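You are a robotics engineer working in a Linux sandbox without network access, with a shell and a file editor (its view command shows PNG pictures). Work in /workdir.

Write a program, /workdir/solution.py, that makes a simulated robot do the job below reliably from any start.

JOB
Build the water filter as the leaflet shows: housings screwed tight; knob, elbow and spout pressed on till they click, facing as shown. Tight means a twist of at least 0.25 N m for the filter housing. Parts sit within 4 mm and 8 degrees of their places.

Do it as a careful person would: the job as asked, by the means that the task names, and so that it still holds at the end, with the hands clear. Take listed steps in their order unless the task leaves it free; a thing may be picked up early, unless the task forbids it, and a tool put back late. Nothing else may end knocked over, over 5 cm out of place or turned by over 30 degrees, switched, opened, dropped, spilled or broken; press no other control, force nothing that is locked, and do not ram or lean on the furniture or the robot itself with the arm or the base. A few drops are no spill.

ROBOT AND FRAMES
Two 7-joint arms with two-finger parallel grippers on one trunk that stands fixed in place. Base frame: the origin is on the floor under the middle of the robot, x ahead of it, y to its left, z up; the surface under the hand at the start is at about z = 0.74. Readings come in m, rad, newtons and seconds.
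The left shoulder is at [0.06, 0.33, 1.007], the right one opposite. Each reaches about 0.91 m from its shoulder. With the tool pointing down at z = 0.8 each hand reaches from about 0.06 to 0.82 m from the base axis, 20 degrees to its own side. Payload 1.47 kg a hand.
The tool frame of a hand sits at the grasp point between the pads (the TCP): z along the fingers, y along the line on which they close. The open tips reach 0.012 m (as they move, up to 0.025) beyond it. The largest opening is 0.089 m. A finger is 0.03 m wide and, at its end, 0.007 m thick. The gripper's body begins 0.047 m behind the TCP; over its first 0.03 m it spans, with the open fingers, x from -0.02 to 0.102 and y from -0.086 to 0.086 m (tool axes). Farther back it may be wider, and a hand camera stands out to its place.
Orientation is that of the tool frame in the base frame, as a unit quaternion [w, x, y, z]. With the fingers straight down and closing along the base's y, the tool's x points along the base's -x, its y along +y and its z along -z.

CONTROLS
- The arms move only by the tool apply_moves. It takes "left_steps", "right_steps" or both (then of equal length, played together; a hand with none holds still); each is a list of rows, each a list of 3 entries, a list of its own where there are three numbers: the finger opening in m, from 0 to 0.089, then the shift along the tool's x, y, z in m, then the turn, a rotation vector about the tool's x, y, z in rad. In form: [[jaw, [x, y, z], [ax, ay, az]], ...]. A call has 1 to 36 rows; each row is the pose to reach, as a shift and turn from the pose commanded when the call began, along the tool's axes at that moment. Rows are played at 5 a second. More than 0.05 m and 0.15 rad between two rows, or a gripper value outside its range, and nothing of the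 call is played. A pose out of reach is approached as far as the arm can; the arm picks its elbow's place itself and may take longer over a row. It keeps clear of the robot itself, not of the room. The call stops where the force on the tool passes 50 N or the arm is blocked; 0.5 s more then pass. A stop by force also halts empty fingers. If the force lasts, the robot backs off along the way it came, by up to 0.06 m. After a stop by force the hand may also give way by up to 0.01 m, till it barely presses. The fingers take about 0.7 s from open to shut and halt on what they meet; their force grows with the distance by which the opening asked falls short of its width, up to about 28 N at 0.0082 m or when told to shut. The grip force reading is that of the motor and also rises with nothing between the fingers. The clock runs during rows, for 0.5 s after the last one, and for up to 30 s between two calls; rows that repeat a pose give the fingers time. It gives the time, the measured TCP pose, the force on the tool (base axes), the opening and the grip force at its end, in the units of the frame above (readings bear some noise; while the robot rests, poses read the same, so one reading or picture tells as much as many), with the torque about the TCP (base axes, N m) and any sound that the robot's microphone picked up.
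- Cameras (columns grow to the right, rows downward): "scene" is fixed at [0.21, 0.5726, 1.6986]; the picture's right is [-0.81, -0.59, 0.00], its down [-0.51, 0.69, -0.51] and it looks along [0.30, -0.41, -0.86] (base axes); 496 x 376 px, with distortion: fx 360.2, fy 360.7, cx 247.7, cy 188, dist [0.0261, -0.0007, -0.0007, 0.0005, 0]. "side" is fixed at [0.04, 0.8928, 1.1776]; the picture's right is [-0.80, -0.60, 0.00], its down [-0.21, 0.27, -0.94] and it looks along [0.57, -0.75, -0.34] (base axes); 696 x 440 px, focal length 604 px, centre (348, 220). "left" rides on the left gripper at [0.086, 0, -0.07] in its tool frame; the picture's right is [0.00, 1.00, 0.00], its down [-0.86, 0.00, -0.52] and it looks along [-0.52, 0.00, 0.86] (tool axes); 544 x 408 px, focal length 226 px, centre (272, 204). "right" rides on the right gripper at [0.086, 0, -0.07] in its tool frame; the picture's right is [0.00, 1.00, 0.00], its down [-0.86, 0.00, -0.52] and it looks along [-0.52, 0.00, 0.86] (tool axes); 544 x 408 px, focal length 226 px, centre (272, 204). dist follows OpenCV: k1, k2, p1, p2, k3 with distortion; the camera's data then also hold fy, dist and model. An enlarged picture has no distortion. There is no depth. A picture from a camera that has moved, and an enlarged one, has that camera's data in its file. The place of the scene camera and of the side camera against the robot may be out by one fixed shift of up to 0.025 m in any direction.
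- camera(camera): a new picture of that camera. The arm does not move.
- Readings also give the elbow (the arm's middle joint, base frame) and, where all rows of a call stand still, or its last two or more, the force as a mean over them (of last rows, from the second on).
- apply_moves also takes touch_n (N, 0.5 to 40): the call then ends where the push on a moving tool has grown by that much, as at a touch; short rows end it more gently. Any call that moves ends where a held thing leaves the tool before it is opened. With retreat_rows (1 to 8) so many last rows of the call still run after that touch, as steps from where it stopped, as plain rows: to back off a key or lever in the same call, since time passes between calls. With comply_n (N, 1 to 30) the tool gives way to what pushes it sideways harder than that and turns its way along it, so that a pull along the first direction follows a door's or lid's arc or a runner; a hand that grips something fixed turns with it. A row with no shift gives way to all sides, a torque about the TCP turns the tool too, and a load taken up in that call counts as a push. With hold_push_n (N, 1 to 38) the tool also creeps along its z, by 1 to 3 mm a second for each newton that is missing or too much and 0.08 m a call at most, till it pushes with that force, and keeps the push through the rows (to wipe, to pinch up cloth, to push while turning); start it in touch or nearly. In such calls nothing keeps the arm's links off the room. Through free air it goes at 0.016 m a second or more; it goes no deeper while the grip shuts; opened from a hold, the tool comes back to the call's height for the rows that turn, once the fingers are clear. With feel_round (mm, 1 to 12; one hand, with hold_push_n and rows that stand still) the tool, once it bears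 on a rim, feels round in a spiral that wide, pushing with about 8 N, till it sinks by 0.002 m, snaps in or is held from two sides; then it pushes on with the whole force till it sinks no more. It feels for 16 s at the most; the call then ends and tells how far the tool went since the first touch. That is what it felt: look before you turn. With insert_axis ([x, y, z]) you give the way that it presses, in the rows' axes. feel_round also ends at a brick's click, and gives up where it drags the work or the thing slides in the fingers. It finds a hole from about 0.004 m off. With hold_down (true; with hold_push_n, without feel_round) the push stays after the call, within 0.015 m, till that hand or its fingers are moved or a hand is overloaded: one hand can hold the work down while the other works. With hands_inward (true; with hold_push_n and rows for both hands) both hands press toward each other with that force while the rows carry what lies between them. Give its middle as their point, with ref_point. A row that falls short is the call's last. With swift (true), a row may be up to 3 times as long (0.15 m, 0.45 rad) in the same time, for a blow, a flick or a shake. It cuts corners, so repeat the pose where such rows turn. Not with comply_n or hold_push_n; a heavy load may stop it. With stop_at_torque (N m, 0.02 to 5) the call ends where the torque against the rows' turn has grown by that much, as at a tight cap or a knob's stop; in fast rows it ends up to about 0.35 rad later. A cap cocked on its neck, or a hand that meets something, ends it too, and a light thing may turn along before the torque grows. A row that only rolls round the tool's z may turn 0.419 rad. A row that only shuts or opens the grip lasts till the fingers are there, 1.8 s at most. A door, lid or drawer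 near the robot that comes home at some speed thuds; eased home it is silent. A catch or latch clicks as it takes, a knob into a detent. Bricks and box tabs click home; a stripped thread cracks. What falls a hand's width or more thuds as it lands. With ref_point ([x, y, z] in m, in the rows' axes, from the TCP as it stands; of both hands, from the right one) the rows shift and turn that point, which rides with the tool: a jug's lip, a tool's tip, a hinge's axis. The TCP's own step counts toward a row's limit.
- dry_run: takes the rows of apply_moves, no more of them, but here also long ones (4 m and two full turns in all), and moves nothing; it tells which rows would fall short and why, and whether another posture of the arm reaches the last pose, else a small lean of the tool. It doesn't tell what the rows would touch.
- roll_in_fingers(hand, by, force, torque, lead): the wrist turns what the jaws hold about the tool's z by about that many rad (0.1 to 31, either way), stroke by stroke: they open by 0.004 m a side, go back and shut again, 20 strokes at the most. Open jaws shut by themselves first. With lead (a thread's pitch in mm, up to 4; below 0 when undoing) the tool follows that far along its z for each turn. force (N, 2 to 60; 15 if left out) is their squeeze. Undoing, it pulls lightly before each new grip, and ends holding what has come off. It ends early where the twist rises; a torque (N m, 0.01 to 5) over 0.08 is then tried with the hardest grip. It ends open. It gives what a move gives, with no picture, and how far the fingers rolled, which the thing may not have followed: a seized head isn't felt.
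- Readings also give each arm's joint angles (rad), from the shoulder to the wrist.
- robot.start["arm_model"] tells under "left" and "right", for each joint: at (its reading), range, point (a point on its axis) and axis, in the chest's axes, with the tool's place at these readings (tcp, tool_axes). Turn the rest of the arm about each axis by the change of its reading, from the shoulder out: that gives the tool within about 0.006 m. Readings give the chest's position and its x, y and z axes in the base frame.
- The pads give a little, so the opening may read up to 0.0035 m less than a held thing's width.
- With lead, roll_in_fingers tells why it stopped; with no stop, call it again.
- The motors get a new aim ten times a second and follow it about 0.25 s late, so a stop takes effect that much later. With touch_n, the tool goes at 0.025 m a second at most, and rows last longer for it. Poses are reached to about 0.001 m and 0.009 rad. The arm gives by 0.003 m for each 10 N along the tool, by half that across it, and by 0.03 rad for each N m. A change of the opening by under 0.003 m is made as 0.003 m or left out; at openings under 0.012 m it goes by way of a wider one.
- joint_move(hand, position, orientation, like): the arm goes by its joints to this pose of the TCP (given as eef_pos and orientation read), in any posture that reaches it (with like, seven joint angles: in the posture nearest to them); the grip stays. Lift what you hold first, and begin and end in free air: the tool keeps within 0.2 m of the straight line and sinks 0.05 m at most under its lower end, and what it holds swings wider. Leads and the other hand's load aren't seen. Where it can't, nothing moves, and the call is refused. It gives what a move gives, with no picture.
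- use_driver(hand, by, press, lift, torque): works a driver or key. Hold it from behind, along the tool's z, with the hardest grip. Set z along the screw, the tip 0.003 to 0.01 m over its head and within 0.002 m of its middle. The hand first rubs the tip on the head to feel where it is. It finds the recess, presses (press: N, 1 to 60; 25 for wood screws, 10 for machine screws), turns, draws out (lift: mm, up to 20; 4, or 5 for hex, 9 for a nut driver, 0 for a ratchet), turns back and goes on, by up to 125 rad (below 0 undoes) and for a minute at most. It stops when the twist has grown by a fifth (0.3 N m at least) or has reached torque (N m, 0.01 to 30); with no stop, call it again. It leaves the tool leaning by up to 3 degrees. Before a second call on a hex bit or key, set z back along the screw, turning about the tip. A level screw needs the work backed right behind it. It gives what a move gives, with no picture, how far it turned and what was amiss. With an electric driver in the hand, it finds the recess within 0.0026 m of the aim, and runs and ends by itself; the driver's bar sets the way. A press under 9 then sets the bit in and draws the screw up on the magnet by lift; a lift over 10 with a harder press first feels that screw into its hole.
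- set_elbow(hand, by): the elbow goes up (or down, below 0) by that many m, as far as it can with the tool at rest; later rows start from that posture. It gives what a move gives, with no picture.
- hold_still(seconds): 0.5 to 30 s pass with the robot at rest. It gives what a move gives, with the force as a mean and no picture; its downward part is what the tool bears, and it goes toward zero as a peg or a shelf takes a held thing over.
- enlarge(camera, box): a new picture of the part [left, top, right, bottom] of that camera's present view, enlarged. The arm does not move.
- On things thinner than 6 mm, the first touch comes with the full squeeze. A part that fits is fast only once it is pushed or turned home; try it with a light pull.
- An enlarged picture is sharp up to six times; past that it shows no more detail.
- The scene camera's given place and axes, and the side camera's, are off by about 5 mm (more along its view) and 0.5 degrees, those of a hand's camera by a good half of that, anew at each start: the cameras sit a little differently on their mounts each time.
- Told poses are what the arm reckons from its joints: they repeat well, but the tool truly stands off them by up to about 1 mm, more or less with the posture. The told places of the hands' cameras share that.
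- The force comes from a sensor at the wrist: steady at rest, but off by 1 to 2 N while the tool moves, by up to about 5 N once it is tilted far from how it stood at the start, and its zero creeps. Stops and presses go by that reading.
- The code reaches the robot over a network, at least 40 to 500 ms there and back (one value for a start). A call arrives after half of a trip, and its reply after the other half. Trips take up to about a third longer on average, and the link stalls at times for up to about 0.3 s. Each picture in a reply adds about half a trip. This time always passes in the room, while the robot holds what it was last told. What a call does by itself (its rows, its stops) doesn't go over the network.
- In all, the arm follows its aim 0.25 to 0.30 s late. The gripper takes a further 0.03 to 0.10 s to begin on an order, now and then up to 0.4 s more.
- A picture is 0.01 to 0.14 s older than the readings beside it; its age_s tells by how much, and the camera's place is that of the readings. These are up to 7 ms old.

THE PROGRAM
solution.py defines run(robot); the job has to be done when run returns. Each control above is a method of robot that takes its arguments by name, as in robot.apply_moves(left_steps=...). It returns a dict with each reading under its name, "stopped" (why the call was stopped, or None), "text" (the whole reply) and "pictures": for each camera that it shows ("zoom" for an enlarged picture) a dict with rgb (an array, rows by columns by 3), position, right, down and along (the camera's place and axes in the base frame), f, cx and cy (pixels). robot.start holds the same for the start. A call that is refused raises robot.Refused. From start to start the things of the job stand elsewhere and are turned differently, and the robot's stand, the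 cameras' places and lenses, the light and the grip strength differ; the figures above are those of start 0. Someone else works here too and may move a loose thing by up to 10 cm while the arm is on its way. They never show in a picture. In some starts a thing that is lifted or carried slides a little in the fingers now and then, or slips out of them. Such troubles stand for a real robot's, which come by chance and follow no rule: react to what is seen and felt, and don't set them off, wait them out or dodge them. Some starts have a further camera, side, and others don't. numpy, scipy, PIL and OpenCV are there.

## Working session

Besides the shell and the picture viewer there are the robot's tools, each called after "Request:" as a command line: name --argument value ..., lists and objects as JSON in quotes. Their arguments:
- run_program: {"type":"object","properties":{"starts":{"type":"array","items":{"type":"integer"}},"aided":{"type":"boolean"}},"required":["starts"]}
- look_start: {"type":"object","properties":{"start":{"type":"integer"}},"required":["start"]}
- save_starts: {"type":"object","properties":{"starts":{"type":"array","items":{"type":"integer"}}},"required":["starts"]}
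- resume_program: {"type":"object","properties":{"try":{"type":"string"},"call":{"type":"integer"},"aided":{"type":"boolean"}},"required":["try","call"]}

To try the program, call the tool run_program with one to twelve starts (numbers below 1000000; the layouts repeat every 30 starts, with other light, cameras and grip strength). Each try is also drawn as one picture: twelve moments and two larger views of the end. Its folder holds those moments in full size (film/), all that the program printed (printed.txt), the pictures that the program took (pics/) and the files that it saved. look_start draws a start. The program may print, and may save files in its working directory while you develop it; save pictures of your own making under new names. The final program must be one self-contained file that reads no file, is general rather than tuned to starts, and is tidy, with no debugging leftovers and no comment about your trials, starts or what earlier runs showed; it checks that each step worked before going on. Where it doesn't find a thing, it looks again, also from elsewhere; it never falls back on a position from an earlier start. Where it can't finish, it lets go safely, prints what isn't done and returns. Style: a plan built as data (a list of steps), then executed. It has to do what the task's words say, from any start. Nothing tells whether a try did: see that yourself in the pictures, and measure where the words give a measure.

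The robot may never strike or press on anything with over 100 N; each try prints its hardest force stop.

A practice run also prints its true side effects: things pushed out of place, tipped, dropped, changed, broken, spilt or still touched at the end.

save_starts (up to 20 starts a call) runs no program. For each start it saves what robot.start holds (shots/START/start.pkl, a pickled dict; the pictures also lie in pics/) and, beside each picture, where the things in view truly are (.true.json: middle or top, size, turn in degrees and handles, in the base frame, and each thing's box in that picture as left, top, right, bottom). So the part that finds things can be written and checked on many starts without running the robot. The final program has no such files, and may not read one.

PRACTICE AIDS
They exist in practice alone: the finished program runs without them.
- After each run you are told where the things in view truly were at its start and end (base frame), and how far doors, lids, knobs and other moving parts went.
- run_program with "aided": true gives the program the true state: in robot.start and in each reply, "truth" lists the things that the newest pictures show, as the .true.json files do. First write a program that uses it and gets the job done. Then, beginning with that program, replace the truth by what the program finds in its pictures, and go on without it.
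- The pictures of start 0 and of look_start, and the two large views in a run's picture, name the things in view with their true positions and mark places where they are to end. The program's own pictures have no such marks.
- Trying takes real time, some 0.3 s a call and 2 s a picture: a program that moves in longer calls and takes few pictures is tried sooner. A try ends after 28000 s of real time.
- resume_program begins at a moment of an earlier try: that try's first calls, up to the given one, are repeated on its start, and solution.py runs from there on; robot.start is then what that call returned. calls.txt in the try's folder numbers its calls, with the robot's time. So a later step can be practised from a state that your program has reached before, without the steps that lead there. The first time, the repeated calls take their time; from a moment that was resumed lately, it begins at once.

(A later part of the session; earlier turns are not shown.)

```bash
cd /workdir; cat tools/build.sh; cat src/00_head*; cat src/80_steps*
```

```text
#!/bin/bash
# usage: build.sh [extra files...]  -> solution.py
cd /workdir; cat src/*.py "$@" > solution.py; python3 -m py_compile solution.py && rm -rf __pycache__
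"""Build the water filter as its leaflet shows.

Every part has a simple solid model. The hand cameras find the parts by colour and
fit the models to the edges in the pictures; grips and paths are chosen against the
same models. PLAN, at the end, lists the steps; each is checked before the next.
"""
import re
from collections import Counter, namedtuple
from contextlib import suppress
from functools import lru_cache
from heapq import heapreplace
from itertools import product

import cv2
import numpy as np
from scipy.linalg import circulant
from scipy.ndimage import maximum_filter
from scipy.optimize import least_squares
from scipy.spatial import KDTree
from scipy.spatial.transform import Rotation

MM = 0.001
DEG = np.pi / 180
X, Y, Z = np.eye(3)
TABLE = 0.74


class Trouble(Exception):
    """A step did not go as planned; it may be tried again."""




# ---------------------------------------------------------------- making the parts fast

PRESS_LIMIT = 32
TIGHT, THREAD_LEAD = 0.35, 4


def on_neck(thing, seat):
    """Whether a ring or a housing is on the neck of its seat, be it not yet down."""
    off = thing.middle - carry(seat, thing.kind.centre)
    return np.hypot(*off[:2]) < 8 * MM and off[2] < 15 * MM


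def lay_in(worker, move, seat):
    worker.let_go(move.hand, seat)


def best_ring_pose(views, screens, seat):
    """Fit a ring that lies at the foot of its neck, or has caught on the rim with one side up."""
    def tried(T, spread):
        T, support = fit(RING, T, views, spread, (3, 2, 1.2, 0.7), screens)
        return T, support * np.sqrt(colour_fit(RING, T, views, screens))

    caught = [seat @ turn(Z, yaw) @ shift(aside * MM, 0, height * MM) @ turn(Y, tilt * DEG) @ pose(-RING.centre)
              for yaw in EVERY_YAW for tilt, aside, height in ((14, 0, 10), (22, 2, 12.5))]
    return max([tried(seat, (1.5, 1.5, 0, 0, 0, 0))] + [tried(T, (1.5, 1.5, 1, 5, 5, 0)) for T in caught],
               key=lambda one: one[1])


def ring_on_neck(worker, hand, ring, seat):
    """See how a ring lies on its neck; unless it is plainly down, it is also looked at from the side."""
    views, screens = [hand.view_of(carry(seat, RING.cloud), 0.015)], worker.scene.screens([ring])
    ring.pose, score = best_ring_pose(views, screens, seat)
    if score < 0.7 or not ring.sits_at(seat):
        views.append(worker.look_down_on(hand, Thing(RING, seat), 0.1 * hand.sign * Y - 0.05 * X))
        ring.pose, score = best_ring_pose(views, screens, seat)
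    if score < 0.55:
        worker.miss(ring, "is not on its neck")


def stroke_down(worker, ring, seat, clear):
    """Stroke a caught ring's high side outward and down, with the fingertips clear (m) of the neck's axis."""
    outward, room = unit(-ring.pose[:3, 2] * (1, 1, 0)), Room(worker.scene, [ring])

    def tips_at(quarter, radius, height):
        place = seat[:3, 3] + (radius + (PAD_HALF, 7 * MM)[quarter % 2]) * outward + (height + tip_reach(0)) * Z
        return tool_pose(place, heading(outward) + quarter * np.pi / 2)

    hand, quarter = min(product(worker.hands, range(4)),
                        key=lambda way: way[0].strain(tips_at(way[1], clear, 0.02)) + 0.5 * (way[1] % 2)
                        + room.crowding(tips_at(way[1], clear, 0.02), 0) + 2 * distance(way[0].pose, seat))
    hand.set_jaw(0)
    worker.travel(hand, tips_at(quarter, 0.012, 0.045))
    hand.go_exactly(tips_at(quarter, 0.012, 0.028))
    hand.go(tips_at(quarter, clear, 0.016), 0.002, touch_n=5)
    hand.go(tips_at(quarter, clear, hand.aim[2, 3] - tip_reach(0) - seat[2, 3]), 0.0015, rest=2)
    hand.go(tips_at(quarter, clear, 0.005), 0.002, touch_n=8)
    hand.go(tips_at(quarter, clear, 0.07), 0.015)
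    return hand


def settle_ring(worker, hand, ring, seat):
    for clear in (24.5, 25.5, 24, 26):
        ring_on_neck(worker, hand, ring, seat)
        if ring.sits_at(seat):
            return
        hand = stroke_down(worker, ring, seat, clear * MM)
    raise Trouble("the sealing ring stays caught on the rim")


def press(hand, give):
    """Push straight down, harder and harder, till it clicks or the tool has sunk by give (m).

    The tool yields to sideways forces, which would cock the part.
    """
    top = hand.pose[2, 3]
    while not hand.clicked and hand.push()[2] < PRESS_LIMIT and top - hand.pose[2, 3] < give:
        if top - hand.aim[2, 3] > give + 0.015 or hand.give_way(1.2 * MM):
            break
    hand.go(hand.pose, 0.005)
    return hand.clicked


def press_with_fingertips(worker, thing):
    """Press on a part's top; gives whether it clicked."""
    top = carry(thing.pose, (0, 0, thing.kind.height + tip_reach(0)))
    room = Room(worker.scene)
    hand, T = min(product(worker.hands, (tool_pose(top, yaw * DEG) for yaw in YAWS)),
                  key=lambda way: way[0].strain(way[1]) + room.crowding(raised(way[1], 0.004), 0))
    hand.set_jaw(0)
    worker.travel(hand, raised(T, HOVER))
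    hand.go_exactly(raised(T, 0.008))
    hand.clicked, hand.free_force = False, hand.force
    hand.go(raised(T, -0.006), 0.0015, touch_n=3)
    press(hand, 0.005)
    worker.withdraw(hand, thing)
    return hand.clicked


def click_in(worker, move, seat):
    """Press a part home in the grip; one that slides in the fingers first is pressed on its top.

    The spout, which has no such top, stays in the fingers unless it clicks.
    """
    hand, thing = move.hand, move.thing
    if not press(hand, 0.008 if thing.kind is SPOUT else 0.006) and thing.kind is SPOUT:
        raise Trouble("the spout did not click")
    worker.let_go(hand, seat)
    if not hand.clicked:
        check_seat(worker, thing, seat)
        if thing.kind is SPOUT or not press_with_fingertips(worker, thing):
            worker.miss(thing, "did not click")
    thing.fast = True


def screw_on(worker, move, seat):
    """Turn a housing down its thread till it is tight; one that binds early, or never, is turned back."""
    hand, thing, tight = move.hand, move.thing, False
    hand.held = None
    hand.set_jaw(move.grip.loose)
    hand.go_exactly(frame((move.target.pose @ move.hold)[:3, 3], -Z, hand.pose[:3, 0]), touch_n=6)
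    for _ in range(5):
        if not tight and hand.opening > move.grip.width / 2:
            rolled, tight = hand.roll(11, TIGHT, THREAD_LEAD)
            thing.screwed += rolled
    if tight and thing.screwed > 10:
        thing.pose = seat
    elif tight or thing.screwed > 50:
        hand.roll(-min(thing.screwed, 20) - 1, 2 * TIGHT, -THREAD_LEAD)
        thing.screwed = 0.0
    hand.set_jaw(move.grip.loose)
    worker.withdraw(hand, thing)
    if thing.pose is not seat:
        worker.miss(thing, "did not take its thread")
    for inside in worker.scene.things:
        inside.fast |= distance(inside.pose, raised(seat, 0.03)) < 0.04 and inside.built_in or inside is thing


# ---------------------------------------------------------------- the plan

Step = namedtuple("Step", "words kind mate seat short depth fix")


def on_deck(at, height=0.0):
    return shift(at[0] * MM, at[1] * MM, (DECK + height) * MM)


STAGES = list(zip(("left", "middle", "right"), NECKS, CARTRIDGES.values()))

# seat: where the part ends, on its mate. short: how far above the seat (mm) it first comes
# to rest in the fingers. depth: how far (mm) it has gone into or over its mate by then.
PLAN = [
    *(Step(f"ring round the {side} neck", RING, BASE, on_deck(at), 18.5, 0, lay_in)
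      for side, at, _ in STAGES),
    *(Step(f"{cartridge.name} into the {side} neck", cartridge, BASE, on_deck(at), 0, 17, lay_in)
      for side, at, cartridge in STAGES),
    *(Step(f"plug into the {cartridge.name}", PLUG, cartridge, shift(z=66 * MM), 0, 8, lay_in)
      for _, _, cartridge in STAGES),
    *(Step(f"housing screwed onto the {side} neck", HOUSING, BASE, on_deck(at, 4), 11, 69, screw_on)
      for side, at, _ in STAGES),
    Step("knob pressed onto the valve", KNOB, BASE, on_deck(VALVE, 4.5), 1.3, 11, click_in),
    Step("elbow pressed into the inlet", ELBOW, BASE, on_deck(INLET, 2), 1.3, 16, click_in),
    Step("cup into its seat", CUP, BASE, on_deck(CUP_SEAT), 0, 5, lay_in),
    Step("grate onto the cup", GRATE, CUP, shift(z=15 * MM), 0, 5, lay_in),
    Step("spout pressed into the outlet", SPOUT, BASE, on_deck(OUTLET, 17), 1.3, 16, click_in),
]
TRIES, PLANS = 7, 8


def fetch(worker, step, loose, target):
    """Bring one of the loose parts to the target; gives the last move, with the part still held.

    A housing that has begun to take its thread is left there, with the hand over it.
    """
    for plans_left in reversed(range(PLANS)):
        route = min((find_route(worker.hands, thing, target, worker.scene) for thing in loose), key=route_cost)
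        for move in route:
            if not worker.approach(move, rehearsed=plans_left > 0):
                break
            if move.thing.screwed and on_neck(move.thing, target.pose):
                return move
            worker.take(move)
            worker.put(move.hand, move.target)
            if move is route[-1]:
                return move
            worker.let_go(move.hand, move.target.pose)
        if not route:
            break
    loose[0].mirages.append(loose[0].middle)
    worker.miss(loose[0], "lies where no hand can take it")


def check_seat(worker, thing, seat):
    """A click or a tight thread shows that a part is home; the others, and how parts face, are looked at."""
    hand = worker.hand_at(thing)
    if thing.kind is RING:
        settle_ring(worker, hand, thing, seat)
    elif not (thing.fast and thing.kind.round):
        views = [hand.view_of(thing.cloud, 0.02)] + ([worker.look_down_on(hand, thing)] if thing.kind is SPOUT else [])
        seen = worker.sight(thing, views, 5) > SEEN
        if thing.fast:
            thing.pose = pose(seat[:3, 3], thing.pose[:3, :3])
            if not thing.sits_at(seat):
                raise Trouble(f"the {thing.kind.name} faces the wrong way")
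        elif not (seen and thing.sits_at(seat)):
            worker.miss(thing, "does not sit in its place")


def build_in(worker, step):
    """Fetch a part, fit it and check that it sits in its place; gives the part."""
    worker.recover()
    if step.mate is BASE:
        worker.sight_base()
    scene = worker.scene
    mate = scene.every(step.mate)[0]
    seat = mate.pose @ step.seat
    if all(thing.built_in for thing in scene.every(step.kind)):
        worker.review(seat[:3, 3], [Thing(step.kind, seat)])
    loose = [thing for thing in scene.every(step.kind) if not thing.built_in]
    thing = min(loose, key=lambda thing: distance(thing.pose, seat))
    loose = [thing] if distance(thing.pose, seat) < 0.03 else loose
    if (step.kind is RING and on_neck(thing, seat)) or (thing.sits_at(seat) and (thing.fast or step.fix is lay_in)):
        worker.look_down_on(worker.hand_at(thing), thing)
    else:
        move = fetch(worker, step, loose, Target(raised(seat, step.short * MM), mate, step.short * MM,
                                                 step.depth * MM, step.fix is screw_on))
        thing, seat = move.thing, raised(move.target.pose, -step.short * MM)
        step.fix(worker, move, seat)
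    check_seat(worker, thing, seat)
    thing.built_in = True
    return thing


def attempt(words, action, *arguments):
    """Do something that may fail; gives its result, or says why it failed and gives None."""
    try:
        return action(*arguments) or True
    except Exception as trouble:
        print(f"{words}: {trouble}")
        return None


def run(robot):
    worker, parts = Worker(robot), {}
    tries = dict.fromkeys((step.words for step in PLAN), TRIES)

    def undone():
        return [step for step in PLAN if not (parts.get(step.words) and parts[step.words].built_in)]

    if any(attempt("survey", worker.survey) for _ in range(3)):
        while undone() and tries[undone()[0].words]:
            step = undone()[0]
            tries[step.words] -= 1
            parts[step.words] = attempt(step.words, build_in, worker, step)
            if not undone():
                attempt("last look", worker.review, parts[step.words].middle)
    attempt("letting go", worker.free_hands)
    for hand in worker.hands:
        attempt("hands clear", worker.park, hand)
    print(f"Not done from this step on: {undone()[0].words}." if undone() else "The water filter is built.")
```

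```bash
cd /workdir; cat src/10_geometry.py src/20_hand_model.py src/30_parts.py
```

```text
# ---------------------------------------------------------------- geometry

def unit(v):
    return v / np.maximum(np.linalg.norm(v, axis=-1, keepdims=True), 1e-12)


def pose(position=(0, 0, 0), axes=np.eye(3)):
    T = np.eye(4)
    T[:3, :3], T[:3, 3] = axes, position
    return T


def shift(x=0.0, y=0.0, z=0.0):
    return pose((x, y, z))


def raised(T, height):
    return shift(z=height) @ T


def turn(axis, angle):
    return pose(axes=Rotation.from_rotvec(np.asarray(axis, float) * angle).as_matrix())


def nudge(six):
    return pose(six[:3], Rotation.from_rotvec(six[3:]).as_matrix())


def inverse(T):
    return pose(-T[:3, :3].T @ T[:3, 3], T[:3, :3].T)


def carry(T, points):
    return np.asarray(points) @ T[:3, :3].T + T[:3, 3]


def frame(position, z_axis, x_hint):
    z = unit(np.asarray(z_axis, float))
    y = unit(np.cross(z, x_hint))
    return pose(position, np.stack([np.cross(y, z), y, z], axis=1))


def rotation_vector(A, B):
    return Rotation.from_matrix(A[:3, :3].T @ B[:3, :3]).as_rotvec()


def distance(A, B):
    return float(np.linalg.norm(A[:3, 3] - B[:3, 3]))


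def angle_between(a, b):
    return float(np.arccos(np.clip(unit(a) @ unit(b), -1, 1)))


def heading(v):
    return float(np.arctan2(v[1], v[0]))


def wrapped(angle):
    return (angle + np.pi) % (2 * np.pi) - np.pi


def around(angles):
    return np.stack([np.cos(angles), np.sin(angles), np.zeros_like(angles)], axis=-1)


def slab(start, way, low, high):
    """Where lines run between two planes, as a span of their parameter."""
    way = np.where(np.abs(way) < 1e-12, 1e-12, way)
    a, b = (low - start) / way, (high - start) / way
    return np.minimum(a, b), np.maximum(a, b)


class Tube:
    """A cylinder with an optional bore, along the z of its own frame; sizes in mm."""

    def __init__(self, radius, low, high, bore=0, at=(0, 0, 0), axis=Z, colour=None,
                 bevel=0.3, edges="top foot sides"):
        self.pose = frame(np.array(at) * MM, axis, Y if abs(axis[0]) > 0.7 else X)
        self.radius, self.bore, self.bevel = radius * MM, bore * MM, bevel * MM
        self.low, self.high = low * MM, high * MM
        self.colour, self.edges = colour, edges

    def surface(self, gap):
        heights = np.linspace(self.low, self.high, int((self.high - self.low) / gap) + 2)
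        angles = np.linspace(0, 2 * np.pi, int(7 * self.radius / gap) + 4, endpoint=False)
        wall = (around(angles)[:, None] * self.radius + heights[:, None] * Z).reshape(-1, 3)
        return np.vstack([wall, around(angles[::3]) * self.bore + self.high * Z])

    def filling(self):
        """A few points well inside the material."""
        radius = (self.radius + self.bore) / 2 if self.bore else 0.6 * self.radius
        heights = np.linspace(self.low, self.high, int((self.high - self.low) / 0.025) + 3)[1:-1]
        ring = around(np.linspace(0, 2 * np.pi, 8 if radius > 4 * MM else 2, endpoint=False)) * radius
        return (ring[:, None] + heights[:, None] * Z).reshape(-1, 3)

    def outline(self, eye, gap):
        """Points and tangents of the rims and of the two sides as seen from the eye."""
        points, tangents = [np.zeros((0, 3))], [np.zeros((0, 3))]
        rims = [z for name, z in (("top", self.high - self.bevel), ("foot", self.low + self.bevel))
                if name in self.edges]
        for height, radius in product(rims, [self.radius - self.bevel] + [self.bore + self.bevel] * (self.bore > 0)):
            angles = np.linspace(0, 2 * np.pi, int(6.3 * radius / gap) + 6, endpoint=False)
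            points.append(around(angles) * radius + height * Z)
            tangents.append(around(angles + np.pi / 2))
        away = np.hypot(eye[0], eye[1])
        if "sides" in self.edges and away > 1.2 * self.radius:
            count = int((self.high - self.low) / gap) + 3
            heights = np.linspace(self.low, self.high, count)[1:-1, None] * Z
            for side in (-1, 1):
                angle = heading(eye) + side * np.arccos(self.radius / away)
                points.append(around(np.array(angle)) * self.radius + heights)
                tangents.append(np.tile(Z, (len(heights), 1)))
        return np.vstack(points), np.vstack(tangents)

    def blocks(self, points, eye, grow):
        """Which lines of sight from the points to the eye pass through the material."""
        way = eye - points
        a = np.maximum((way[:, :2] ** 2).sum(1), 1e-12)
        b = (way[:, :2] * points[:, :2]).sum(1)

        def span(radius):
            square = b * b - a * ((points[:, :2] ** 2).sum(1) - radius ** 2)
            root = np.where(square > 0, np.sqrt(np.abs(square)), -np.inf)
            return (-b - root) / a, (-b + root) / a

        first, last = slab(points[:, 2], way[:, 2], self.low - grow, self.high + grow)
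        enter, leave = span(self.radius + grow)
        first, last = np.maximum(np.maximum(first, enter), 0), np.minimum(np.minimum(last, leave), 1)
        if not self.bore:
            return first < last
        enter, leave = span(self.bore - grow)
        return (first < last) & ((first < enter) | (last > leave))

    def depth(self, points):
        """Distance from the points to the material, below zero inside."""
        radius = np.hypot(points[:, 0], points[:, 1])
        side = np.maximum(radius - self.radius, self.bore - radius if self.bore else -1)
        end = np.maximum(self.low - points[:, 2], points[:, 2] - self.high)
        return np.hypot(np.maximum(side, 0), np.maximum(end, 0)) + np.minimum(np.maximum(side, end), 0)


class Hoop(Tube):
    """A ring of round cord."""

    def outline(self, eye, gap):
        angles = np.linspace(0, 2 * np.pi, int(6.3 * self.radius / gap) + 6, endpoint=False)
        tangents = around(angles + np.pi / 2)
        cord = around(angles) * (self.radius + self.bore) / 2 + Z * (self.low + self.high) / 2
        across = unit(np.cross(tangents, eye - cord)) * (self.radius - self.bore) / 2
        return np.vstack([cord + across, cord - across]), np.vstack([tangents, tangents])


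class Block:
    """A box given by its spans along x, y and z, in mm."""

    def __init__(self, x, y, z, placed=np.eye(4), colour=None, edges=""):
        spans = np.sort(np.array([x, y, z], float), axis=1) * MM
        self.pose = placed @ pose(spans.mean(1))
        self.half = (spans[:, 1] - spans[:, 0]) / 2
        self.colour, self.edges = colour, edges

    def lattice(self, half, gap):
        axes = [np.linspace(-h, h, int(2 * h / gap) + 2) for h in half]
        return np.stack(np.meshgrid(*axes), axis=-1).reshape(-1, 3)

    def surface(self, gap):
        points = self.lattice(self.half, max(gap, self.half.max() / 12))
        return points[(np.abs(points) > self.half - 1e-9).any(1)]

    def filling(self):
        points = self.lattice(0.85 * self.half, self.half.max() / 4)
        return points[points[:, 2] > 0]

    def outline(self, eye, gap):
        """Points and tangents of the edges round the top face."""
        points, tangents = [np.zeros((0, 3))], [np.zeros((0, 3))]
        for along, side in product((0, 1), (-1, 1)) if self.edges else ():
            count = int(min(2 * self.half[along] / gap, 20)) + 2
            line = np.tile(self.half * (side, side, 1), (count, 1))
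            line[:, along] = np.linspace(-0.9, 0.9, count) * self.half[along]
            points.append(line)
            tangents.append(np.tile(np.eye(3)[along], (count, 1)))
        return np.vstack(points), np.vstack(tangents)

    def blocks(self, points, eye, grow):
        first, last = slab(points, eye - points, -self.half - grow, self.half + grow)
        return np.maximum(first.max(1), 0) < np.minimum(last.min(1), 1)

    def depth(self, points):
        out = np.abs(points) - self.half
        return np.linalg.norm(np.maximum(out, 0), axis=1) + np.minimum(out.max(1), 0)


def hidden(points, eye, placed_solids, grow):
    """Which points cannot be seen from the eye past (pose, solid) pairs."""
    result = np.zeros(len(points), bool)
    for T, solid in placed_solids:
        back = inverse(T @ solid.pose)
        result |= solid.blocks(carry(back, points), carry(back, eye), grow)
    return result


# ---------------------------------------------------------------- the hand's own shape

WIDEST = 0.089
PAD_HALF = 0.015
CAMERA_MOUNT = pose((0.086, 0, -0.07), np.array([[0, -0.8551, -0.5185], [1, 0, 0], [0, -0.5185, 0.8551]]))
WRIST_BACK, WRIST_ASIDE, UPPER_ARM, FOREARM = 0.247, 0.076, 0.2976, 0.351


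def tip_reach(opening):
    """How far the fingertips stand beyond the TCP; they swing on links of 55 mm."""
    return np.sqrt(0.055 ** 2 - (opening / 2 - 0.009) ** 2) - 0.0305


def finger_solids(opening):
    half, tip = opening / 2 / MM, tip_reach(opening) / MM
    return [block for side in (-1, 1) for block in (
        Block((-15, 15), (side * half, side * (half + 7)), (tip - 38, tip)),
        Block((-12, 12), (side * half, side * (half + 18)), (tip - 40, tip - 7)),
        Block((-17, 17), (side * max(half - 12, 0), side * (half + 20)), (-50, tip - 37)),
        Block((-9, 9), (side * half, side * (half + 43)), (-85, tip - 52)))]


HAND_BODY = [Block((-22, 22), (-51, 51), (-80, -47)),
             Block((-36, 36), (-52, 52), (-170, -80)),
             Block((-52, -25), (-18, 18), (-120, -76)),
             Block((70, 108), (-20, 20), (-92, -54)),
             Block((30, 90), (-8, 8), (-130, -80)),
             Tube(48, -300, -150)]


# ---------------------------------------------------------------- the parts

class Kind:
    """The shape of a part, upright as it is built in, and the ways it can lie on a top.

    Hints are shapes that only tell which colour is to be seen there.
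    """

    def __init__(self, name, solids, rests=(), round_=True, hints=(), sure=True):
        self.name, self.solids, self.round, self.sure = name, solids, round_, sure
        self.cloud = np.vstack([carry(s.pose, s.surface(7 * MM)) for s in solids])
        self.centre = (self.cloud.min(0) + self.cloud.max(0)) / 2
        self.reach = np.linalg.norm(self.cloud - self.centre, axis=1).max()
        self.height = self.cloud[:, 2].max()
        self.rests = [self.resting(R) for R in rests]
        tinted = [s for s in (*solids, *hints) if s.colour]
        self.colours = [(colour, np.vstack([carry(s.pose, s.filling()) for s in tinted if s.colour == colour]))
                        for colour in sorted({s.colour for s in tinted})]

    def tints(self, T):
        """The colours to be seen at a pose, each with its points; glass that stands shows only at its top."""
        standing = T[2, 2] > 0.9
        return [(colour, carry(T, points[points[:, 2] > 0.9 * self.height] if standing and colour == "glass" else points))
                for colour, points in self.colours]

    def resting(self, R):
        """The pose, turned by R, that has its middle over the origin and rests on z = 0."""
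        middle = carry(R, self.centre)
        lowest = min(carry(R @ s.pose, s.surface(1.5 * MM))[:, 2].min() for s in self.solids)
        return shift(-middle[0], -middle[1], -lowest) @ R


class Thing:
    """A part on the table.

    haunts are the poses that it was lately taken from or brought to, mirages the places where
    a closer look did not find it, and screwed is how far (rad) it has been turned down a thread.
    """

    def __init__(self, kind, T):
        self.kind, self.pose, self.haunts, self.mirages = kind, T, [], []
        self.built_in = self.fast = self.strayed = False
        self.screwed = 0.0

    @property
    def middle(self):
        return carry(self.pose, self.kind.centre)

    @property
    def cloud(self):
        return carry(self.pose, self.kind.cloud)

    def sits_at(self, seat):
        askew = (angle_between(self.pose[:3, 2], seat[:3, 2]) if self.kind.round
                 else np.linalg.norm(rotation_vector(self.pose, seat)))
        return distance(self.pose, seat) < 4 * MM and askew < 7 * DEG

    def placed_solids(self):
        return [(self.pose, solid) for solid in self.kind.solids]


def spout_solids():
    bend = np.linspace(0, np.pi, 11)
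    course = [(0, 0, 30)] + [(35.5 * np.cos(a) - 35.5, 0, 103 + 35.5 * np.sin(a)) for a in bend]
    course = np.array(course + [(-71, 0, 89)], float)
    pipe = [Tube(4.6, 0, np.linalg.norm(b - a), at=a, axis=b - a, edges="sides", colour="busy")
            for a, b in zip(course, course[1:])]
    return [Tube(5.5, -16, 0, bevel=0.6, edges="foot sides"), Tube(8.8, 0, 30)] + pipe


UPRIGHT, ON_SIDE, UPSIDE_DOWN = np.eye(4), turn(Y, 90 * DEG), turn(Y, 180 * DEG)
DECK = 32
NECKS = [(0, 85), (0, 0), (0, -85)]
INLET, OUTLET, VALVE, CUP_SEAT = (-71, 100), (10, -165), (-71.3, -85), (-61.2, -165)

PLINTH = ((-98.3, 48.3), (-197.2, 127.3), (0, DECK))
OUTLINE = Kind("outline of the base", [Block(*PLINTH, edges="top")], round_=False)
BASE = Kind("base", [Block(*PLINTH, colour="white")]
            + [Tube(22, 0, 14.5, 19.8, at=(*at, DECK), colour="dark") for at in NECKS]
            + [Tube(7, 0, 17, at=(*at, DECK), edges="") for at in NECKS]
            + [Tube(12, 0, 17, 5.8, at=(*at, DECK), colour="dark") for at in (INLET, OUTLET)]
            + [Tube(9.8, 0, 2, at=(*VALVE, DECK)), Tube(3.5, 2, 16, at=(*VALVE, DECK), edges=""),
               Tube(31.5, 0, 5.5, 28.7, at=(*CUP_SEAT, DECK), edges="")], [UPRIGHT], round_=False)
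RING = Kind("sealing ring", [Hoop(28, 0, 4, 22.5, colour="red")], [UPRIGHT])
CARTRIDGES = {name: Kind(name + " cartridge", [Tube(17.5, 0, 74, 7.7, colour=side)], [UPRIGHT, ON_SIDE],
                         hints=[Tube(17.5, 72, 74, 7.7, colour=top)])
              for name, side, top in (("white", "pale", "white"), ("black", "dark", "grey"), ("blue", "blue", "blue"))}
PLUG = Kind("end plug", [Tube(7, 0.8, 9, bevel=0.1, edges="foot sides"), Tube(14.9, 9.1, 16.9, colour="green", bevel=0),
                         Tube(6.2, 0, 9, edges=""), Tube(13.8, 8, 18, edges="")],
            [UPRIGHT, UPSIDE_DOWN, ON_SIDE, turn(Y, 45 * DEG)])
HOUSING = Kind("filter housing", [Tube(28.5, 0, 14, 24, colour="dark"), Tube(26, 14, 95.4, colour="glass", bevel=0.2),
                                  Tube(22.5, 94, 98, colour="glass", edges="")],
               [UPRIGHT, turn(Y, 91.7 * DEG), UPSIDE_DOWN])
KNOB = Kind("tap knob", [Tube(14, 0, 19, colour="dark", bevel=0.6)], [UPRIGHT, ON_SIDE])
ELBOW = Kind("inlet elbow", [Tube(5.5, 0, 16, colour="blue", bevel=0.6),
                             Tube(9.5, 16, 39.5, colour="blue", bevel=0.1),
                             Tube(7.3, 39.5, 42, edges="top"),
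                             Tube(6.5, 8, 17, at=(0, 0, 32), axis=Y, colour="blue", bevel=0.1),
                             Tube(4.5, 17, 30, at=(0, 0, 32), axis=Y, colour="blue", bevel=0.6)],
             [turn(Y, side * 90 * DEG) @ turn(Z, -side * 9.6 * DEG) for side in (1, -1)], round_=False)
CUP = Kind("drip cup", [Tube(28, 0, 20, 25.3, colour="dark"), Tube(25.3, 0, 2, colour="dark", edges="")], [UPRIGHT])
GRATE = Kind("drip grate", [Tube(24.8, 0, 5, edges=""), Tube(28, 5, 13, edges=""),
                            Tube(27.2, 13, 15, colour="grey", edges="top")], [UPRIGHT])
SPOUT = Kind("spout", spout_solids(), [turn(X, 90 * DEG), turn(X, -90 * DEG)], round_=False)

BOARD = 11.7
RACK = Kind("ring rack", [Block((-34, 34), (-126, 126), (0, BOARD), edges="top")]
            + [Block((side * 13, side * 35), (y - 3, y + 3), (BOARD, 20))
               for side in (-1, 1) for y in (-85, 0, 85)], round_=False)
STAND = Kind("spout stand", [Block((-45, 45), (-35, 125), (0, BOARD), edges="top"),
                             Tube(10, BOARD, 28), Tube(10, BOARD, 28, 5.8, at=(0, 90, 0))], round_=False)
SLOPE = turn(Y, -55 * DEG)
LEAFLET = Kind("leaflet", [Block((0, 320), (-210, 210), (-3, 0), SLOPE, edges="top"),
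                           Block((0, 180), (-210, 210), (0, 3))], round_=False,
               hints=[Block((5, 90), (-230, 230), (-1, 0), SLOPE, "grey"),
                      Block((-16, -6), (-210, 210), (0, 1), colour="wood")]
               + [Block((0, 90), (side * 218, side * 230), (-1, 0), SLOPE, "wood") for side in (-1, 1)])
```

```bash
cd /workdir; cat src/40_vision.py src/45_finding.py
```

```text
# ---------------------------------------------------------------- seeing

EDGE_FLOOR, EDGE_FULL = 0.008, 0.04
Marks = namedtuple("Marks", "view scale points pixels normals")


def ramp(value, zero, one):
    return np.clip((value - zero) / (one - zero), 0, 1)


def tones(rgb):
    """Redness, blueness and lightness, as logarithms."""
    red, green, blue = np.moveaxis(np.log(cv2.GaussianBlur(rgb, (0, 0), 0.8) + 0.02), -1, 0)
    return np.stack([red - green, blue - green, green], axis=-1)


def colour_layers(tone):
    """How well each pixel fits the parts' colours, from its tone against the table's wood."""
    red, blue, light = np.moveaxis(tone, -1, 0)
    cool = blue - red
    plain = ramp(cool, 0.95, 0.75) * ramp(red + blue, -0.45, -0.25)
    grey = ramp(cool, 0.17, 0.35) * plain
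    slope = np.hypot(*np.gradient(light))
    layers = {"grey": grey,
              "busy": ramp(cv2.GaussianBlur(slope, (0, 0), 1.5), 0.03, 0.09),
              "white": grey * ramp(light, -0.3, 0.1),
              "glass": grey * ramp(light, -0.7, -0.4) * ramp(light, 0.55, 0.25),
              "dark": np.maximum(grey * ramp(light, 0.15, -0.2), ramp(light, -0.9, -1.2) * plain),
              "pale": ramp(cool, 0.06, 0.2) * plain * ramp(light, -0.8, -0.3),
              "red": ramp(red, 0.12, 0.35),
              "green": ramp(red + blue, -0.4, -0.7) * ramp(red, -0.3, -0.5),
              "blue": ramp(cool, 0.75, 1.05) * ramp(blue, 0.35, 0.5),
              "wood": ramp(np.hypot(red, blue), 0.22, 0.12) * ramp(light, -1.2, -0.9)}
    layers["other"] = 1 - layers["wood"]
    layers["ground"] = np.maximum(layers["wood"], grey * ramp(light, 0.0, 0.3))
    return {name: (255 * layer).astype(np.uint8) for name, layer in layers.items()}


class View:
    """One picture of a hand's camera, with the place that it was taken from."""

    def __init__(self, hand, picture):
        self.hand, self.opening = hand, hand.opening
        axes = np.stack([picture[name] for name in ("right", "down", "along")], axis=1)
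        self.told = pose(picture["position"], Rotation.from_matrix(axes).as_matrix())
        self.focal = picture["f"]
        self.principal = np.array([picture["cx"], picture["cy"]]) - 0.5
        self.rgb = np.asarray(picture["rgb"], np.float32) / 255
        self.size = np.array(self.rgb.shape[1::-1])
        self.smooth = cv2.GaussianBlur(np.sqrt(self.rgb), (0, 0), 0.8)
        self.made = {}

    @property
    def camera(self):
        return self.hand.offset @ self.told @ self.hand.lens_error

    @property
    def tool(self):
        return self.hand.offset @ self.told @ inverse(CAMERA_MOUNT)

    def project(self, points, camera=None):
        local = carry(inverse(self.camera if camera is None else camera), points)
        return self.focal * local[..., :2] / np.maximum(local[..., 2:], 1e-3) + self.principal

    def pixels_per_metre(self, point):
        return self.focal / max(carry(inverse(self.camera), point)[2], 0.03)

    def inside(self, pixels, margin=1):
        return ((pixels >= margin) & (pixels <= self.size - 1 - margin)).all(-1)

    def lookup(self, layer, pixels):
        cells = np.clip(np.rint(pixels), 0, self.size - 1).astype(int)
        return layer[cells[..., 1], cells[..., 0]]

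    def own_solids(self):
        return [(self.tool, solid) for solid in finger_solids(self.opening) + HAND_BODY[:1]]

    def past(self, screens, margin):
        """Where the picture is not covered by (pose, solid) pairs, with a margin in pixels."""
        mask = np.ones(self.rgb.shape[:2], np.uint8)
        for T, solid in screens:
            points = carry(T @ solid.pose, solid.surface(0.01))
            points = points[carry(inverse(self.camera), points)[:, 2] > 0.01]
            if len(points):
                cv2.fillConvexPoly(mask, cv2.convexHull(self.project(points).astype(np.int32)), 0)
        mask[[0, -1]] = mask[:, [0, -1]] = 0
        return cv2.erode(mask, np.ones((2 * margin + 1,) * 2, np.uint8)).astype(bool)

    def open_sight(self):
        if self.made.get("lens") is not self.hand.lens_error:
            self.made.update(lens=self.hand.lens_error, open=self.past(self.own_solids(), 3))
        return self.made["open"]

    def edge_layers(self):
        """Edge strength from 0 to 255, for eight directions of the edge's normal."""
        if "edges" not in self.made:
            gx, gy = (cv2.Sobel(self.smooth, -1, *order, scale=1 / 8) for order in ((1, 0), (0, 1)))
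            layers = []
            for c, s, _ in around(np.arange(8) * np.pi / 8):
                across = np.linalg.norm(c * gx + s * gy, axis=2)
                along = np.linalg.norm(c * gy - s * gx, axis=2)
                ridge = across - along - 0.5 * cv2.GaussianBlur(across, (0, 0), 2.5)
                layers.append(np.sqrt(np.clip((ridge - 0.002) / 0.025, 0, 1)) * 255)
            self.made["edges"] = np.stack(layers).astype(np.uint8)
        return self.made["edges"]

    def colour(self, name):
        if "colours" not in self.made:
            self.made["colours"] = colour_layers(tones(self.rgb) - self.hand.wood)
        return self.made["colours"][name]

    def marks(self, T, points, tangents):
        """Model edge points that lie in the picture, with their pixels and normals."""
        pixels = self.project(carry(T, points))
        way = unit(self.project(carry(T, points + 1e-4 * tangents)) - pixels)
        keep = self.inside(pixels, 2)
        scale = self.pixels_per_metre(carry(T, points[keep].mean(0))) if keep.any() else 0.0
        return Marks(self, scale, points[keep], pixels[keep], way[keep, ::-1] * (1, -1))

    def shows(self, points, screens=()):
        """Which of the points lie in the picture, hidden neither by the hand nor by the screens."""
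        pixels = self.project(points)
        seen = self.inside(pixels, 2)
        if np.linalg.norm(points - self.tool[:3, 3], axis=1).min(initial=1) < 0.06:
            screens = self.own_solids() + list(screens)
        else:
            seen &= self.lookup(self.open_sight(), pixels)
        return seen & ~hidden(points, self.camera[:3, 3], screens, 0.0) if seen.any() else seen

    def may_show(self, kind, T):
        middle = carry(T, kind.centre)
        return self.inside(self.project(middle), -kind.reach * self.pixels_per_metre(middle))

    def visible_edges(self, T, kind, screens=()):
        eye = self.camera[:3, 3]
        gap = max(2 * MM, 5 / self.pixels_per_metre(carry(T, kind.centre)))
        points, tangents = [], []
        for solid in kind.solids:
            p, t = solid.outline(carry(inverse(T @ solid.pose), eye), gap)
            points.append(carry(solid.pose, p))
            tangents.append(t @ solid.pose[:3, :3].T)
        points, tangents = np.vstack(points), np.vstack(tangents)
        keep = self.shows(carry(T, points), screens)
        keep &= ~hidden(carry(T, points), eye, [(T, s) for s in kind.solids], -0.7 * MM)
        return self.marks(T, points[keep], tangents[keep])

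    def trace(self, marks, reach):
        """Search along each mark's normal; gives the edge's offset in pixels and a weight."""
        steps = np.arange(-np.ceil(reach) - 1.5, np.ceil(reach) + 1.6, 0.5)
        line = marks.pixels[:, None] + steps[:, None] * marks.normals[:, None]
        aside = marks.normals[:, None, ::-1] * (1.3, -1.3)
        profile = sum(cv2.remap(self.smooth, (line + k * aside).astype(np.float32), None, cv2.INTER_LINEAR,
                                borderMode=cv2.BORDER_REPLICATE) for k in (-1, 0, 1)) / 3
        slope = np.linalg.norm(profile[:, 2:] - profile[:, :-2], axis=2)
        before, here, after = slope[:, :-2], slope[:, 1:-1], slope[:, 2:]
        merit = (np.minimum(here, EDGE_FULL) + 0.1 * here) * np.exp(-(steps[2:-2] / reach) ** 2)
        merit *= (here >= before) & (here >= after)
        best = (np.arange(len(merit)), merit.argmax(1))
        bend = np.minimum(before[best] - 2 * here[best] + after[best], -1e-9)
        offset = steps[2:-2][best[1]] + 0.5 * np.clip(0.5 * (before[best] - after[best]) / bend, -1, 1)
        return offset, np.clip((here[best] - EDGE_FLOOR) / EDGE_FULL, 0, 1) * (merit[best] > 0)


def settle(start, spread, reaches, gather, pixels_of):
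    """Move parameters till model edges lie on picture edges.

    spread holds each parameter's prior deviation (0 keeps it fixed); gather(x) gives the
    marks, and pixels_of(x, i, marks) the pixels of the i-th of them. Each reach (in mm) is
    one round of search. Returns the parameters and the share of marks that met an edge.
    """
    x, free = np.array(start, float), np.flatnonzero(spread)
    prior = np.diag(1 / np.asarray(spread, float)[free] ** 2)
    support = 0.0
    for reach in reaches:
        rows = []
        for i, marks in enumerate(gather(x)):
            if len(marks.points) == 0:
                continue
            span = float(np.clip(reach * MM * marks.scale, 2, 30))
            offset, weight = marks.view.trace(marks, span)
            slopes = [((pixels_of(x + 1e-5 * np.eye(len(x))[k], i, marks) - marks.pixels)
                       * marks.normals).sum(1) / 1e-5 for k in free]
            close = max(0.9, 0.35 * MM * marks.scale)
            rows.append(np.column_stack([offset, weight, np.full(len(offset), span),
                                         np.full(len(offset), close)] + slopes))
        if not rows:
            return x, 0.0
        table = np.vstack(rows)
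        (offset, weight, span, close), J = table[:, :4].T, table[:, 4:]
        step = np.zeros(len(free))
        for width in (0.6, 0.4, 0.3, 0.25):
            w = weight / (1 + ((offset - J @ step) / (width * span)) ** 2) ** 2 / close ** 2
            step = np.linalg.solve(J.T @ (J * w[:, None]) + prior, J.T @ (w * offset) - prior @ x[free])
        x[free] += step
        support = float(np.mean(np.minimum(3 * weight, 1) * (np.abs(offset - J @ step) < close)))
    return x, support


def moved(T, kind, six, pivot=None):
    """T shifted and turned in a pivot's frame; without one, about the part's middle in the base's axes."""
    pivot = pose(carry(T, kind.centre)) if pivot is None else pivot
    return pivot @ nudge(six) @ inverse(pivot) @ T


def fit(kind, T, views, spread, reaches=(2, 1.2, 0.7), screens=(), pivot=None, begin=None):
    """Refine a pose; spread is in mm and degrees. Returns the pose and its edge support."""
    def gather(x):
        return [v.visible_edges(moved(T, kind, x, pivot), kind, screens) for v in views]

    def pixels_of(x, _, marks):
        return marks.view.project(carry(moved(T, kind, x, pivot), marks.points))

    spread = np.array(spread, float) * np.repeat([MM, DEG], 3)
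    x, support = settle(np.zeros(6) if begin is None else begin, spread, reaches, gather, pixels_of)
    return moved(T, kind, x, pivot), support


def sweep(kind, T, views, spans, screens=(), pivot=None):
    """Try a grid of small moves (spans in mm and degrees); gives the best, and how it meets edges."""
    marks = [m for m in (v.visible_edges(T, kind, screens) for v in views) if len(m.points)]
    if not marks:
        return np.zeros(6), 0.0
    pixel = 1 / max(m.scale for m in marks)
    spans = np.array(spans, float) * np.repeat([MM, DEG], 3)
    steps = np.repeat([pixel, pixel / kind.reach], 3) * 1.2
    while np.prod(2 * np.ceil(spans / steps) + 1) > 4000:
        steps *= 1.15
    grid = np.array(list(product(*(np.linspace(-s, s, 2 * int(np.ceil(s / d)) + 1) for s, d in zip(spans, steps)))))
    total = np.zeros(len(grid))
    for m in marks:
        some = slice(None, None, len(m.points) // 120 + 1)
        points, pixels, normals = m.points[some], m.pixels[some], m.normals[some]
        slopes = np.stack([m.view.project(carry(moved(T, kind, 1e-5 * e, pivot), points)) - pixels
                           for e in np.eye(6)]) / 1e-5
        cells = np.clip(np.rint(pixels + np.tensordot(grid, slopes, 1)), 0, m.view.size - 1).astype(int)
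        bins = np.rint(np.arctan2(normals[:, 1], normals[:, 0]) * 8 / np.pi).astype(int) % 8
        slack = int(steps[0] * m.scale / 2.5)
        layers = m.view.edge_layers()
        if slack:
            layers = np.stack([cv2.dilate(layer, np.ones((2 * slack + 1,) * 2, np.uint8)) for layer in layers])
        total += layers[bins, cells[..., 1], cells[..., 0]].mean(1) * len(m.points)
    return grid[total.argmax()], total.max() / 255 / sum(len(m.points) for m in marks)


def locate(kind, T, views, spans, screens=(), pivot=None):
    """Find a part within the spans (mm and degrees) of a guessed pose."""
    begin = sweep(kind, T, views, spans, screens, pivot)[0]
    return fit(kind, T, views, spans, screens=screens, pivot=pivot, begin=begin)


# ---------------------------------------------------------------- finding

CELL = 0.004
WORK_AREA = ((0.2, -0.72), (1.0, 0.72))
Find = namedtuple("Find", "score kind pose")


def wood_tone(views):
    samples = np.vstack([tones(v.rgb)[v.open_sight()][::17] for v in views])
    return np.median(samples[samples[:, 0] - samples[:, 1] > 0.25], axis=0)


def halo(kind, T):
    """Points round a part, on the top that it rests on."""
    foot = (*carry(T, kind.centre)[:2], carry(T, kind.cloud)[:, 2].min() + MM)
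    return around(np.arange(12) * np.pi / 6) * (kind.reach + 0.012) + foot


def resting_poses(kind, rests, yaws):
    """For each way of resting, the poses at the yaws that look different."""
    return [[turn(Z, yaw) @ rest for yaw in ([0] if kind.round and abs(rest[2, 2]) > 0.99 else yaws)] for rest in rests]


class ColourMap:
    """The colours that a set of views shows on level grids over the table."""

    def __init__(self, views, screens):
        self.sights = [(v, (v.open_sight() & v.past(screens, 2)).astype(np.float32)) for v in views]
        self.corner = np.array(WORK_AREA[0])
        self.shape = tuple(np.ceil((WORK_AREA[1] - self.corner) / CELL).astype(int))
        self.levels = {}

    def warp(self, view, layer, z):
        grid = np.array([[0, CELL, self.corner[0]], [CELL, 0, self.corner[1]], [0, 0, z], [0, 0, 1]])
        lens = np.array([[view.focal, 0, view.principal[0]], [0, view.focal, view.principal[1]], [0, 0, 1]])
        return cv2.warpPerspective(layer, lens @ (inverse(view.camera) @ grid)[:3], self.shape[::-1],
                                   flags=cv2.INTER_LINEAR | cv2.WARP_INVERSE_MAP).astype(np.float32)

    def level(self, colour, z):
        """The mean fit to a colour at a height, over the views that show the place."""
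        key = colour, round(z / 0.006)
        if key not in self.levels:
            total, weight = 0.0, 0.3
            for view, sight in self.sights:
                seen = self.warp(view, sight, key[1] * 0.006)
                total = total + seen * self.warp(view, view.colour(colour), key[1] * 0.006) / 255
                weight = weight + seen
            self.levels[key] = total / weight
        return self.levels[key]

    def share(self, colour, points):
        """For each cell, how well the points fit a colour if their origin is moved there."""
        total = np.zeros(self.shape, np.float32)
        for x, y, z in points:
            move = np.array([[1, 0, -round(y / CELL)], [0, 1, -round(x / CELL)]], np.float32)
            total += cv2.warpAffine(self.level(colour, z), move, self.shape[::-1], flags=cv2.INTER_NEAREST)
        return total / len(points)

    def match(self, kind, T):
        shares = [self.share(colour, points) for colour, points in kind.tints(T)]
        if kind.reach < 0.1:
            ground = self.share("ground", halo(kind, T))
            return (np.mean(shares, axis=0) + np.min(shares, axis=0)) / 2 * np.sqrt(ground)
        return np.mean(shares, axis=0)

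    def places(self, kind, rests, yaws):
        """The likeliest places by colour alone, best first, each with the poses worth trying there."""
        groups = resting_poses(kind, rests, yaws)
        matches = [np.stack([self.match(kind, T) for T in group]) for group in groups]
        best = cv2.GaussianBlur(np.concatenate(matches).max(0), (0, 0), 0.8)
        cells = np.argwhere((best == maximum_filter(best, 5)) & (best > 0.2))
        for i, j in sorted(cells, key=lambda cell: -best[cell[0], cell[1]]):
            poses = []
            for group, match in zip(groups, matches):
                near = match[:, max(i - 2, 0):i + 3, max(j - 2, 0):j + 3]
                by_yaw = near.max((1, 2))
                peaks = np.flatnonzero(by_yaw >= maximum_filter(by_yaw, 3, mode="wrap"))
                for k in sorted(peaks, key=lambda k: -by_yaw[k])[:3]:
                    cell = np.array(np.unravel_index(near[k].argmax(), near[k].shape)) + np.maximum((i - 2, j - 2), 0)
                    if by_yaw[k] > 0.75 * best[i, j]:
                        poses.append(shift(*(self.corner + CELL * cell)) @ group[k])
            yield poses


def colour_share(colour, points, views, screens):
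    values = np.concatenate([v.lookup(v.colour(colour), v.project(points)[v.shows(points, screens)])
                             for v in views] + [[]])
    return values.sum() / 255 / (len(values) + 0.2 * len(points))


def colour_fit(kind, T, views, screens=()):
    """How well the pictures show the part's colours where T puts it."""
    return float(np.mean([colour_share(colour, points, views, screens) for colour, points in kind.tints(T)]))


def fit_on_stem(T, views, screens):
    """Refine the pose of a spout that stands in a bush, where it can lean a little."""
    return fit(SPOUT, T, views, (2, 2, 0, 2, 2, 4), (3, 2, 1.2, 0.7), screens, pose(T[:3, 3]))


def examine(kind, poses, views, screens=()):
    """Fit the best of some rough poses to the pictures, and score it by edges and colour."""
    views = [v for v in views if v.may_show(kind, poses[0])]
    tries = []
    for T in poses:
        spans = (8, 8, 0, 0, 0, 0 if kind.round and abs(T[2, 2]) > 0.99 else 10)
        begin, edges = sweep(kind, T, views, spans, screens)
        colour = colour_fit(kind, moved(T, kind, begin), views, screens)
        tries.append((edges * np.sqrt(colour) * (1.1 if T[2, 2] > 0.99 else 1), T, spans, begin))
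    best = max(tries, key=lambda one: one[0])
    rivals = [one for one in tries if one[0] > 0.8 * best[0] and abs(one[1][2, 2] - best[1][2, 2]) > 0.2]
    finalists = [best] + sorted(rivals, key=lambda one: -one[0])[:1]
    fits = [fit(kind, T, views, spans, screens=screens, begin=begin) for _, T, spans, begin in finalists]
    fits += [fit_on_stem(T, views, screens) for T, _ in fits if kind is SPOUT and T[2, 2] > 0.99]
    return max((judged(kind, *one, views, screens) for one in fits), key=lambda find: find.score)


def examine_leaning(kind, T, views, screens=()):
    """Fit a part near a rough pose, where it may lean on something."""
    views, pivot = [v for v in views if v.may_show(kind, T)], raised(T @ pose(kind.centre), 0.005)
    spans = (8, 8, 8, 20, 20, 0 if kind.round else 20)
    begin = sweep(kind, raised(T, 0.005), views, spans, screens, pivot)[0]
    T, support = fit(kind, raised(T, 0.005), views, spans, (4, 3, 2, 1.2, 0.7), screens, pivot, begin)
    return judged(kind, T, 0.85 * support, views, screens)


def judged(kind, T, support, views, screens):
    """Score a fitted pose by its edges, its colours and the bare ground round it.

    The leaflet is printed with edges all over, so its colours count for more.
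    """
    colour = colour_fit(kind, T, views, screens)
    if kind is LEAFLET:
        return Find(colour ** 3 * ramp(support, 0, 0.35), kind, T)
    alone = 1.0
    if kind.reach < 0.1:
        ground = colour_share("ground", halo(kind, T), views, [*screens, *Thing(kind, T).placed_solids()])
        alone = ramp(ground, -0.3, 0.5) * (carry(T, kind.cloud)[:, 2].min() > TABLE - 3 * MM)
    return Find(support * np.sqrt(colour) * alone, kind, T)


def pad_outline(opening):
    """Points and tangents along the edges of the two pads, in the tool's frame."""
    tip, points, tangents = tip_reach(opening) - 0.8 * MM, [], []
    for y in (-opening / 2, opening / 2):
        for start, way, length in (((-14.7 * MM, y, tip - 3 * MM), -Z, 20),
                                   ((-12 * MM, y, tip), X, 24),
                                   ((14.7 * MM, y + np.sign(y) * 1.5 * MM, tip), np.sign(y) * Y, 4)):
            points.append(np.array(start) + np.arange(length)[:, None] * MM * way)
            tangents.append(np.tile(way, (length, 1)))
    return np.vstack(points), np.vstack(tangents)


def calibrate(hand, base, base_views, pad_view):
    """Find how the camera truly sits on the hand, from pictures of the base and of the pads.

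    The unknowns are the camera's offset (6), the base's offset (6) and the pads' gap (1).
    """
    spread = np.array([3, 3, 6, 0, 0, 0, 5, 5, 1, 0, 0, 0, 0.01]) * MM
    spread[[3, 4, 5, 9, 10, 11, 12]] = 0.5 * DEG, 0.5 * DEG, 0.5 * DEG, 0.1 * DEG, 0.1 * DEG, 2 * DEG, 0.01
    hand.lens_error = np.eye(4)
    corners = np.array([(*at, DECK + 8) for at in NECKS + [INLET, OUTLET]]) * MM
    sighted = [v.project(carry(locate(BASE, base, [v], (12, 12, 6, 0, 0, 1.5))[0], corners)) for v in base_views]

    def placed(x, i):
        if i < len(base_views):
            return moved(base, BASE, x[6:12])
        return pad_view.tool @ np.diag([1, 1 + x[12], 1, 1])

    def pixels(x, i, view, points):
        return view.project(carry(placed(x, i), points), view.told @ nudge(x[:6]))

    def gather(x):
        hand.lens_error = nudge(x[:6])
        marks = [v.visible_edges(placed(x, 0), BASE) for v in base_views]
        return marks + [pad_view.marks(placed(x, len(marks)), *pad_outline(pad_view.opening))]

    def misfit(x):
        return np.concatenate([(pixels(x, i, v, corners) - sighted[i]).ravel()
                               for i, v in enumerate(base_views)] + [x / spread])

    rough = least_squares(misfit, np.zeros(13), x_scale=spread, loss="soft_l1").x
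    x, support = settle(rough, spread, (2, 1.5, 1, 0.7, 0.6), gather, lambda x, i, m: pixels(x, i, m.view, m.points))
    hand.lens_error = nudge(x[:6])
    return placed(x, 0), support
```

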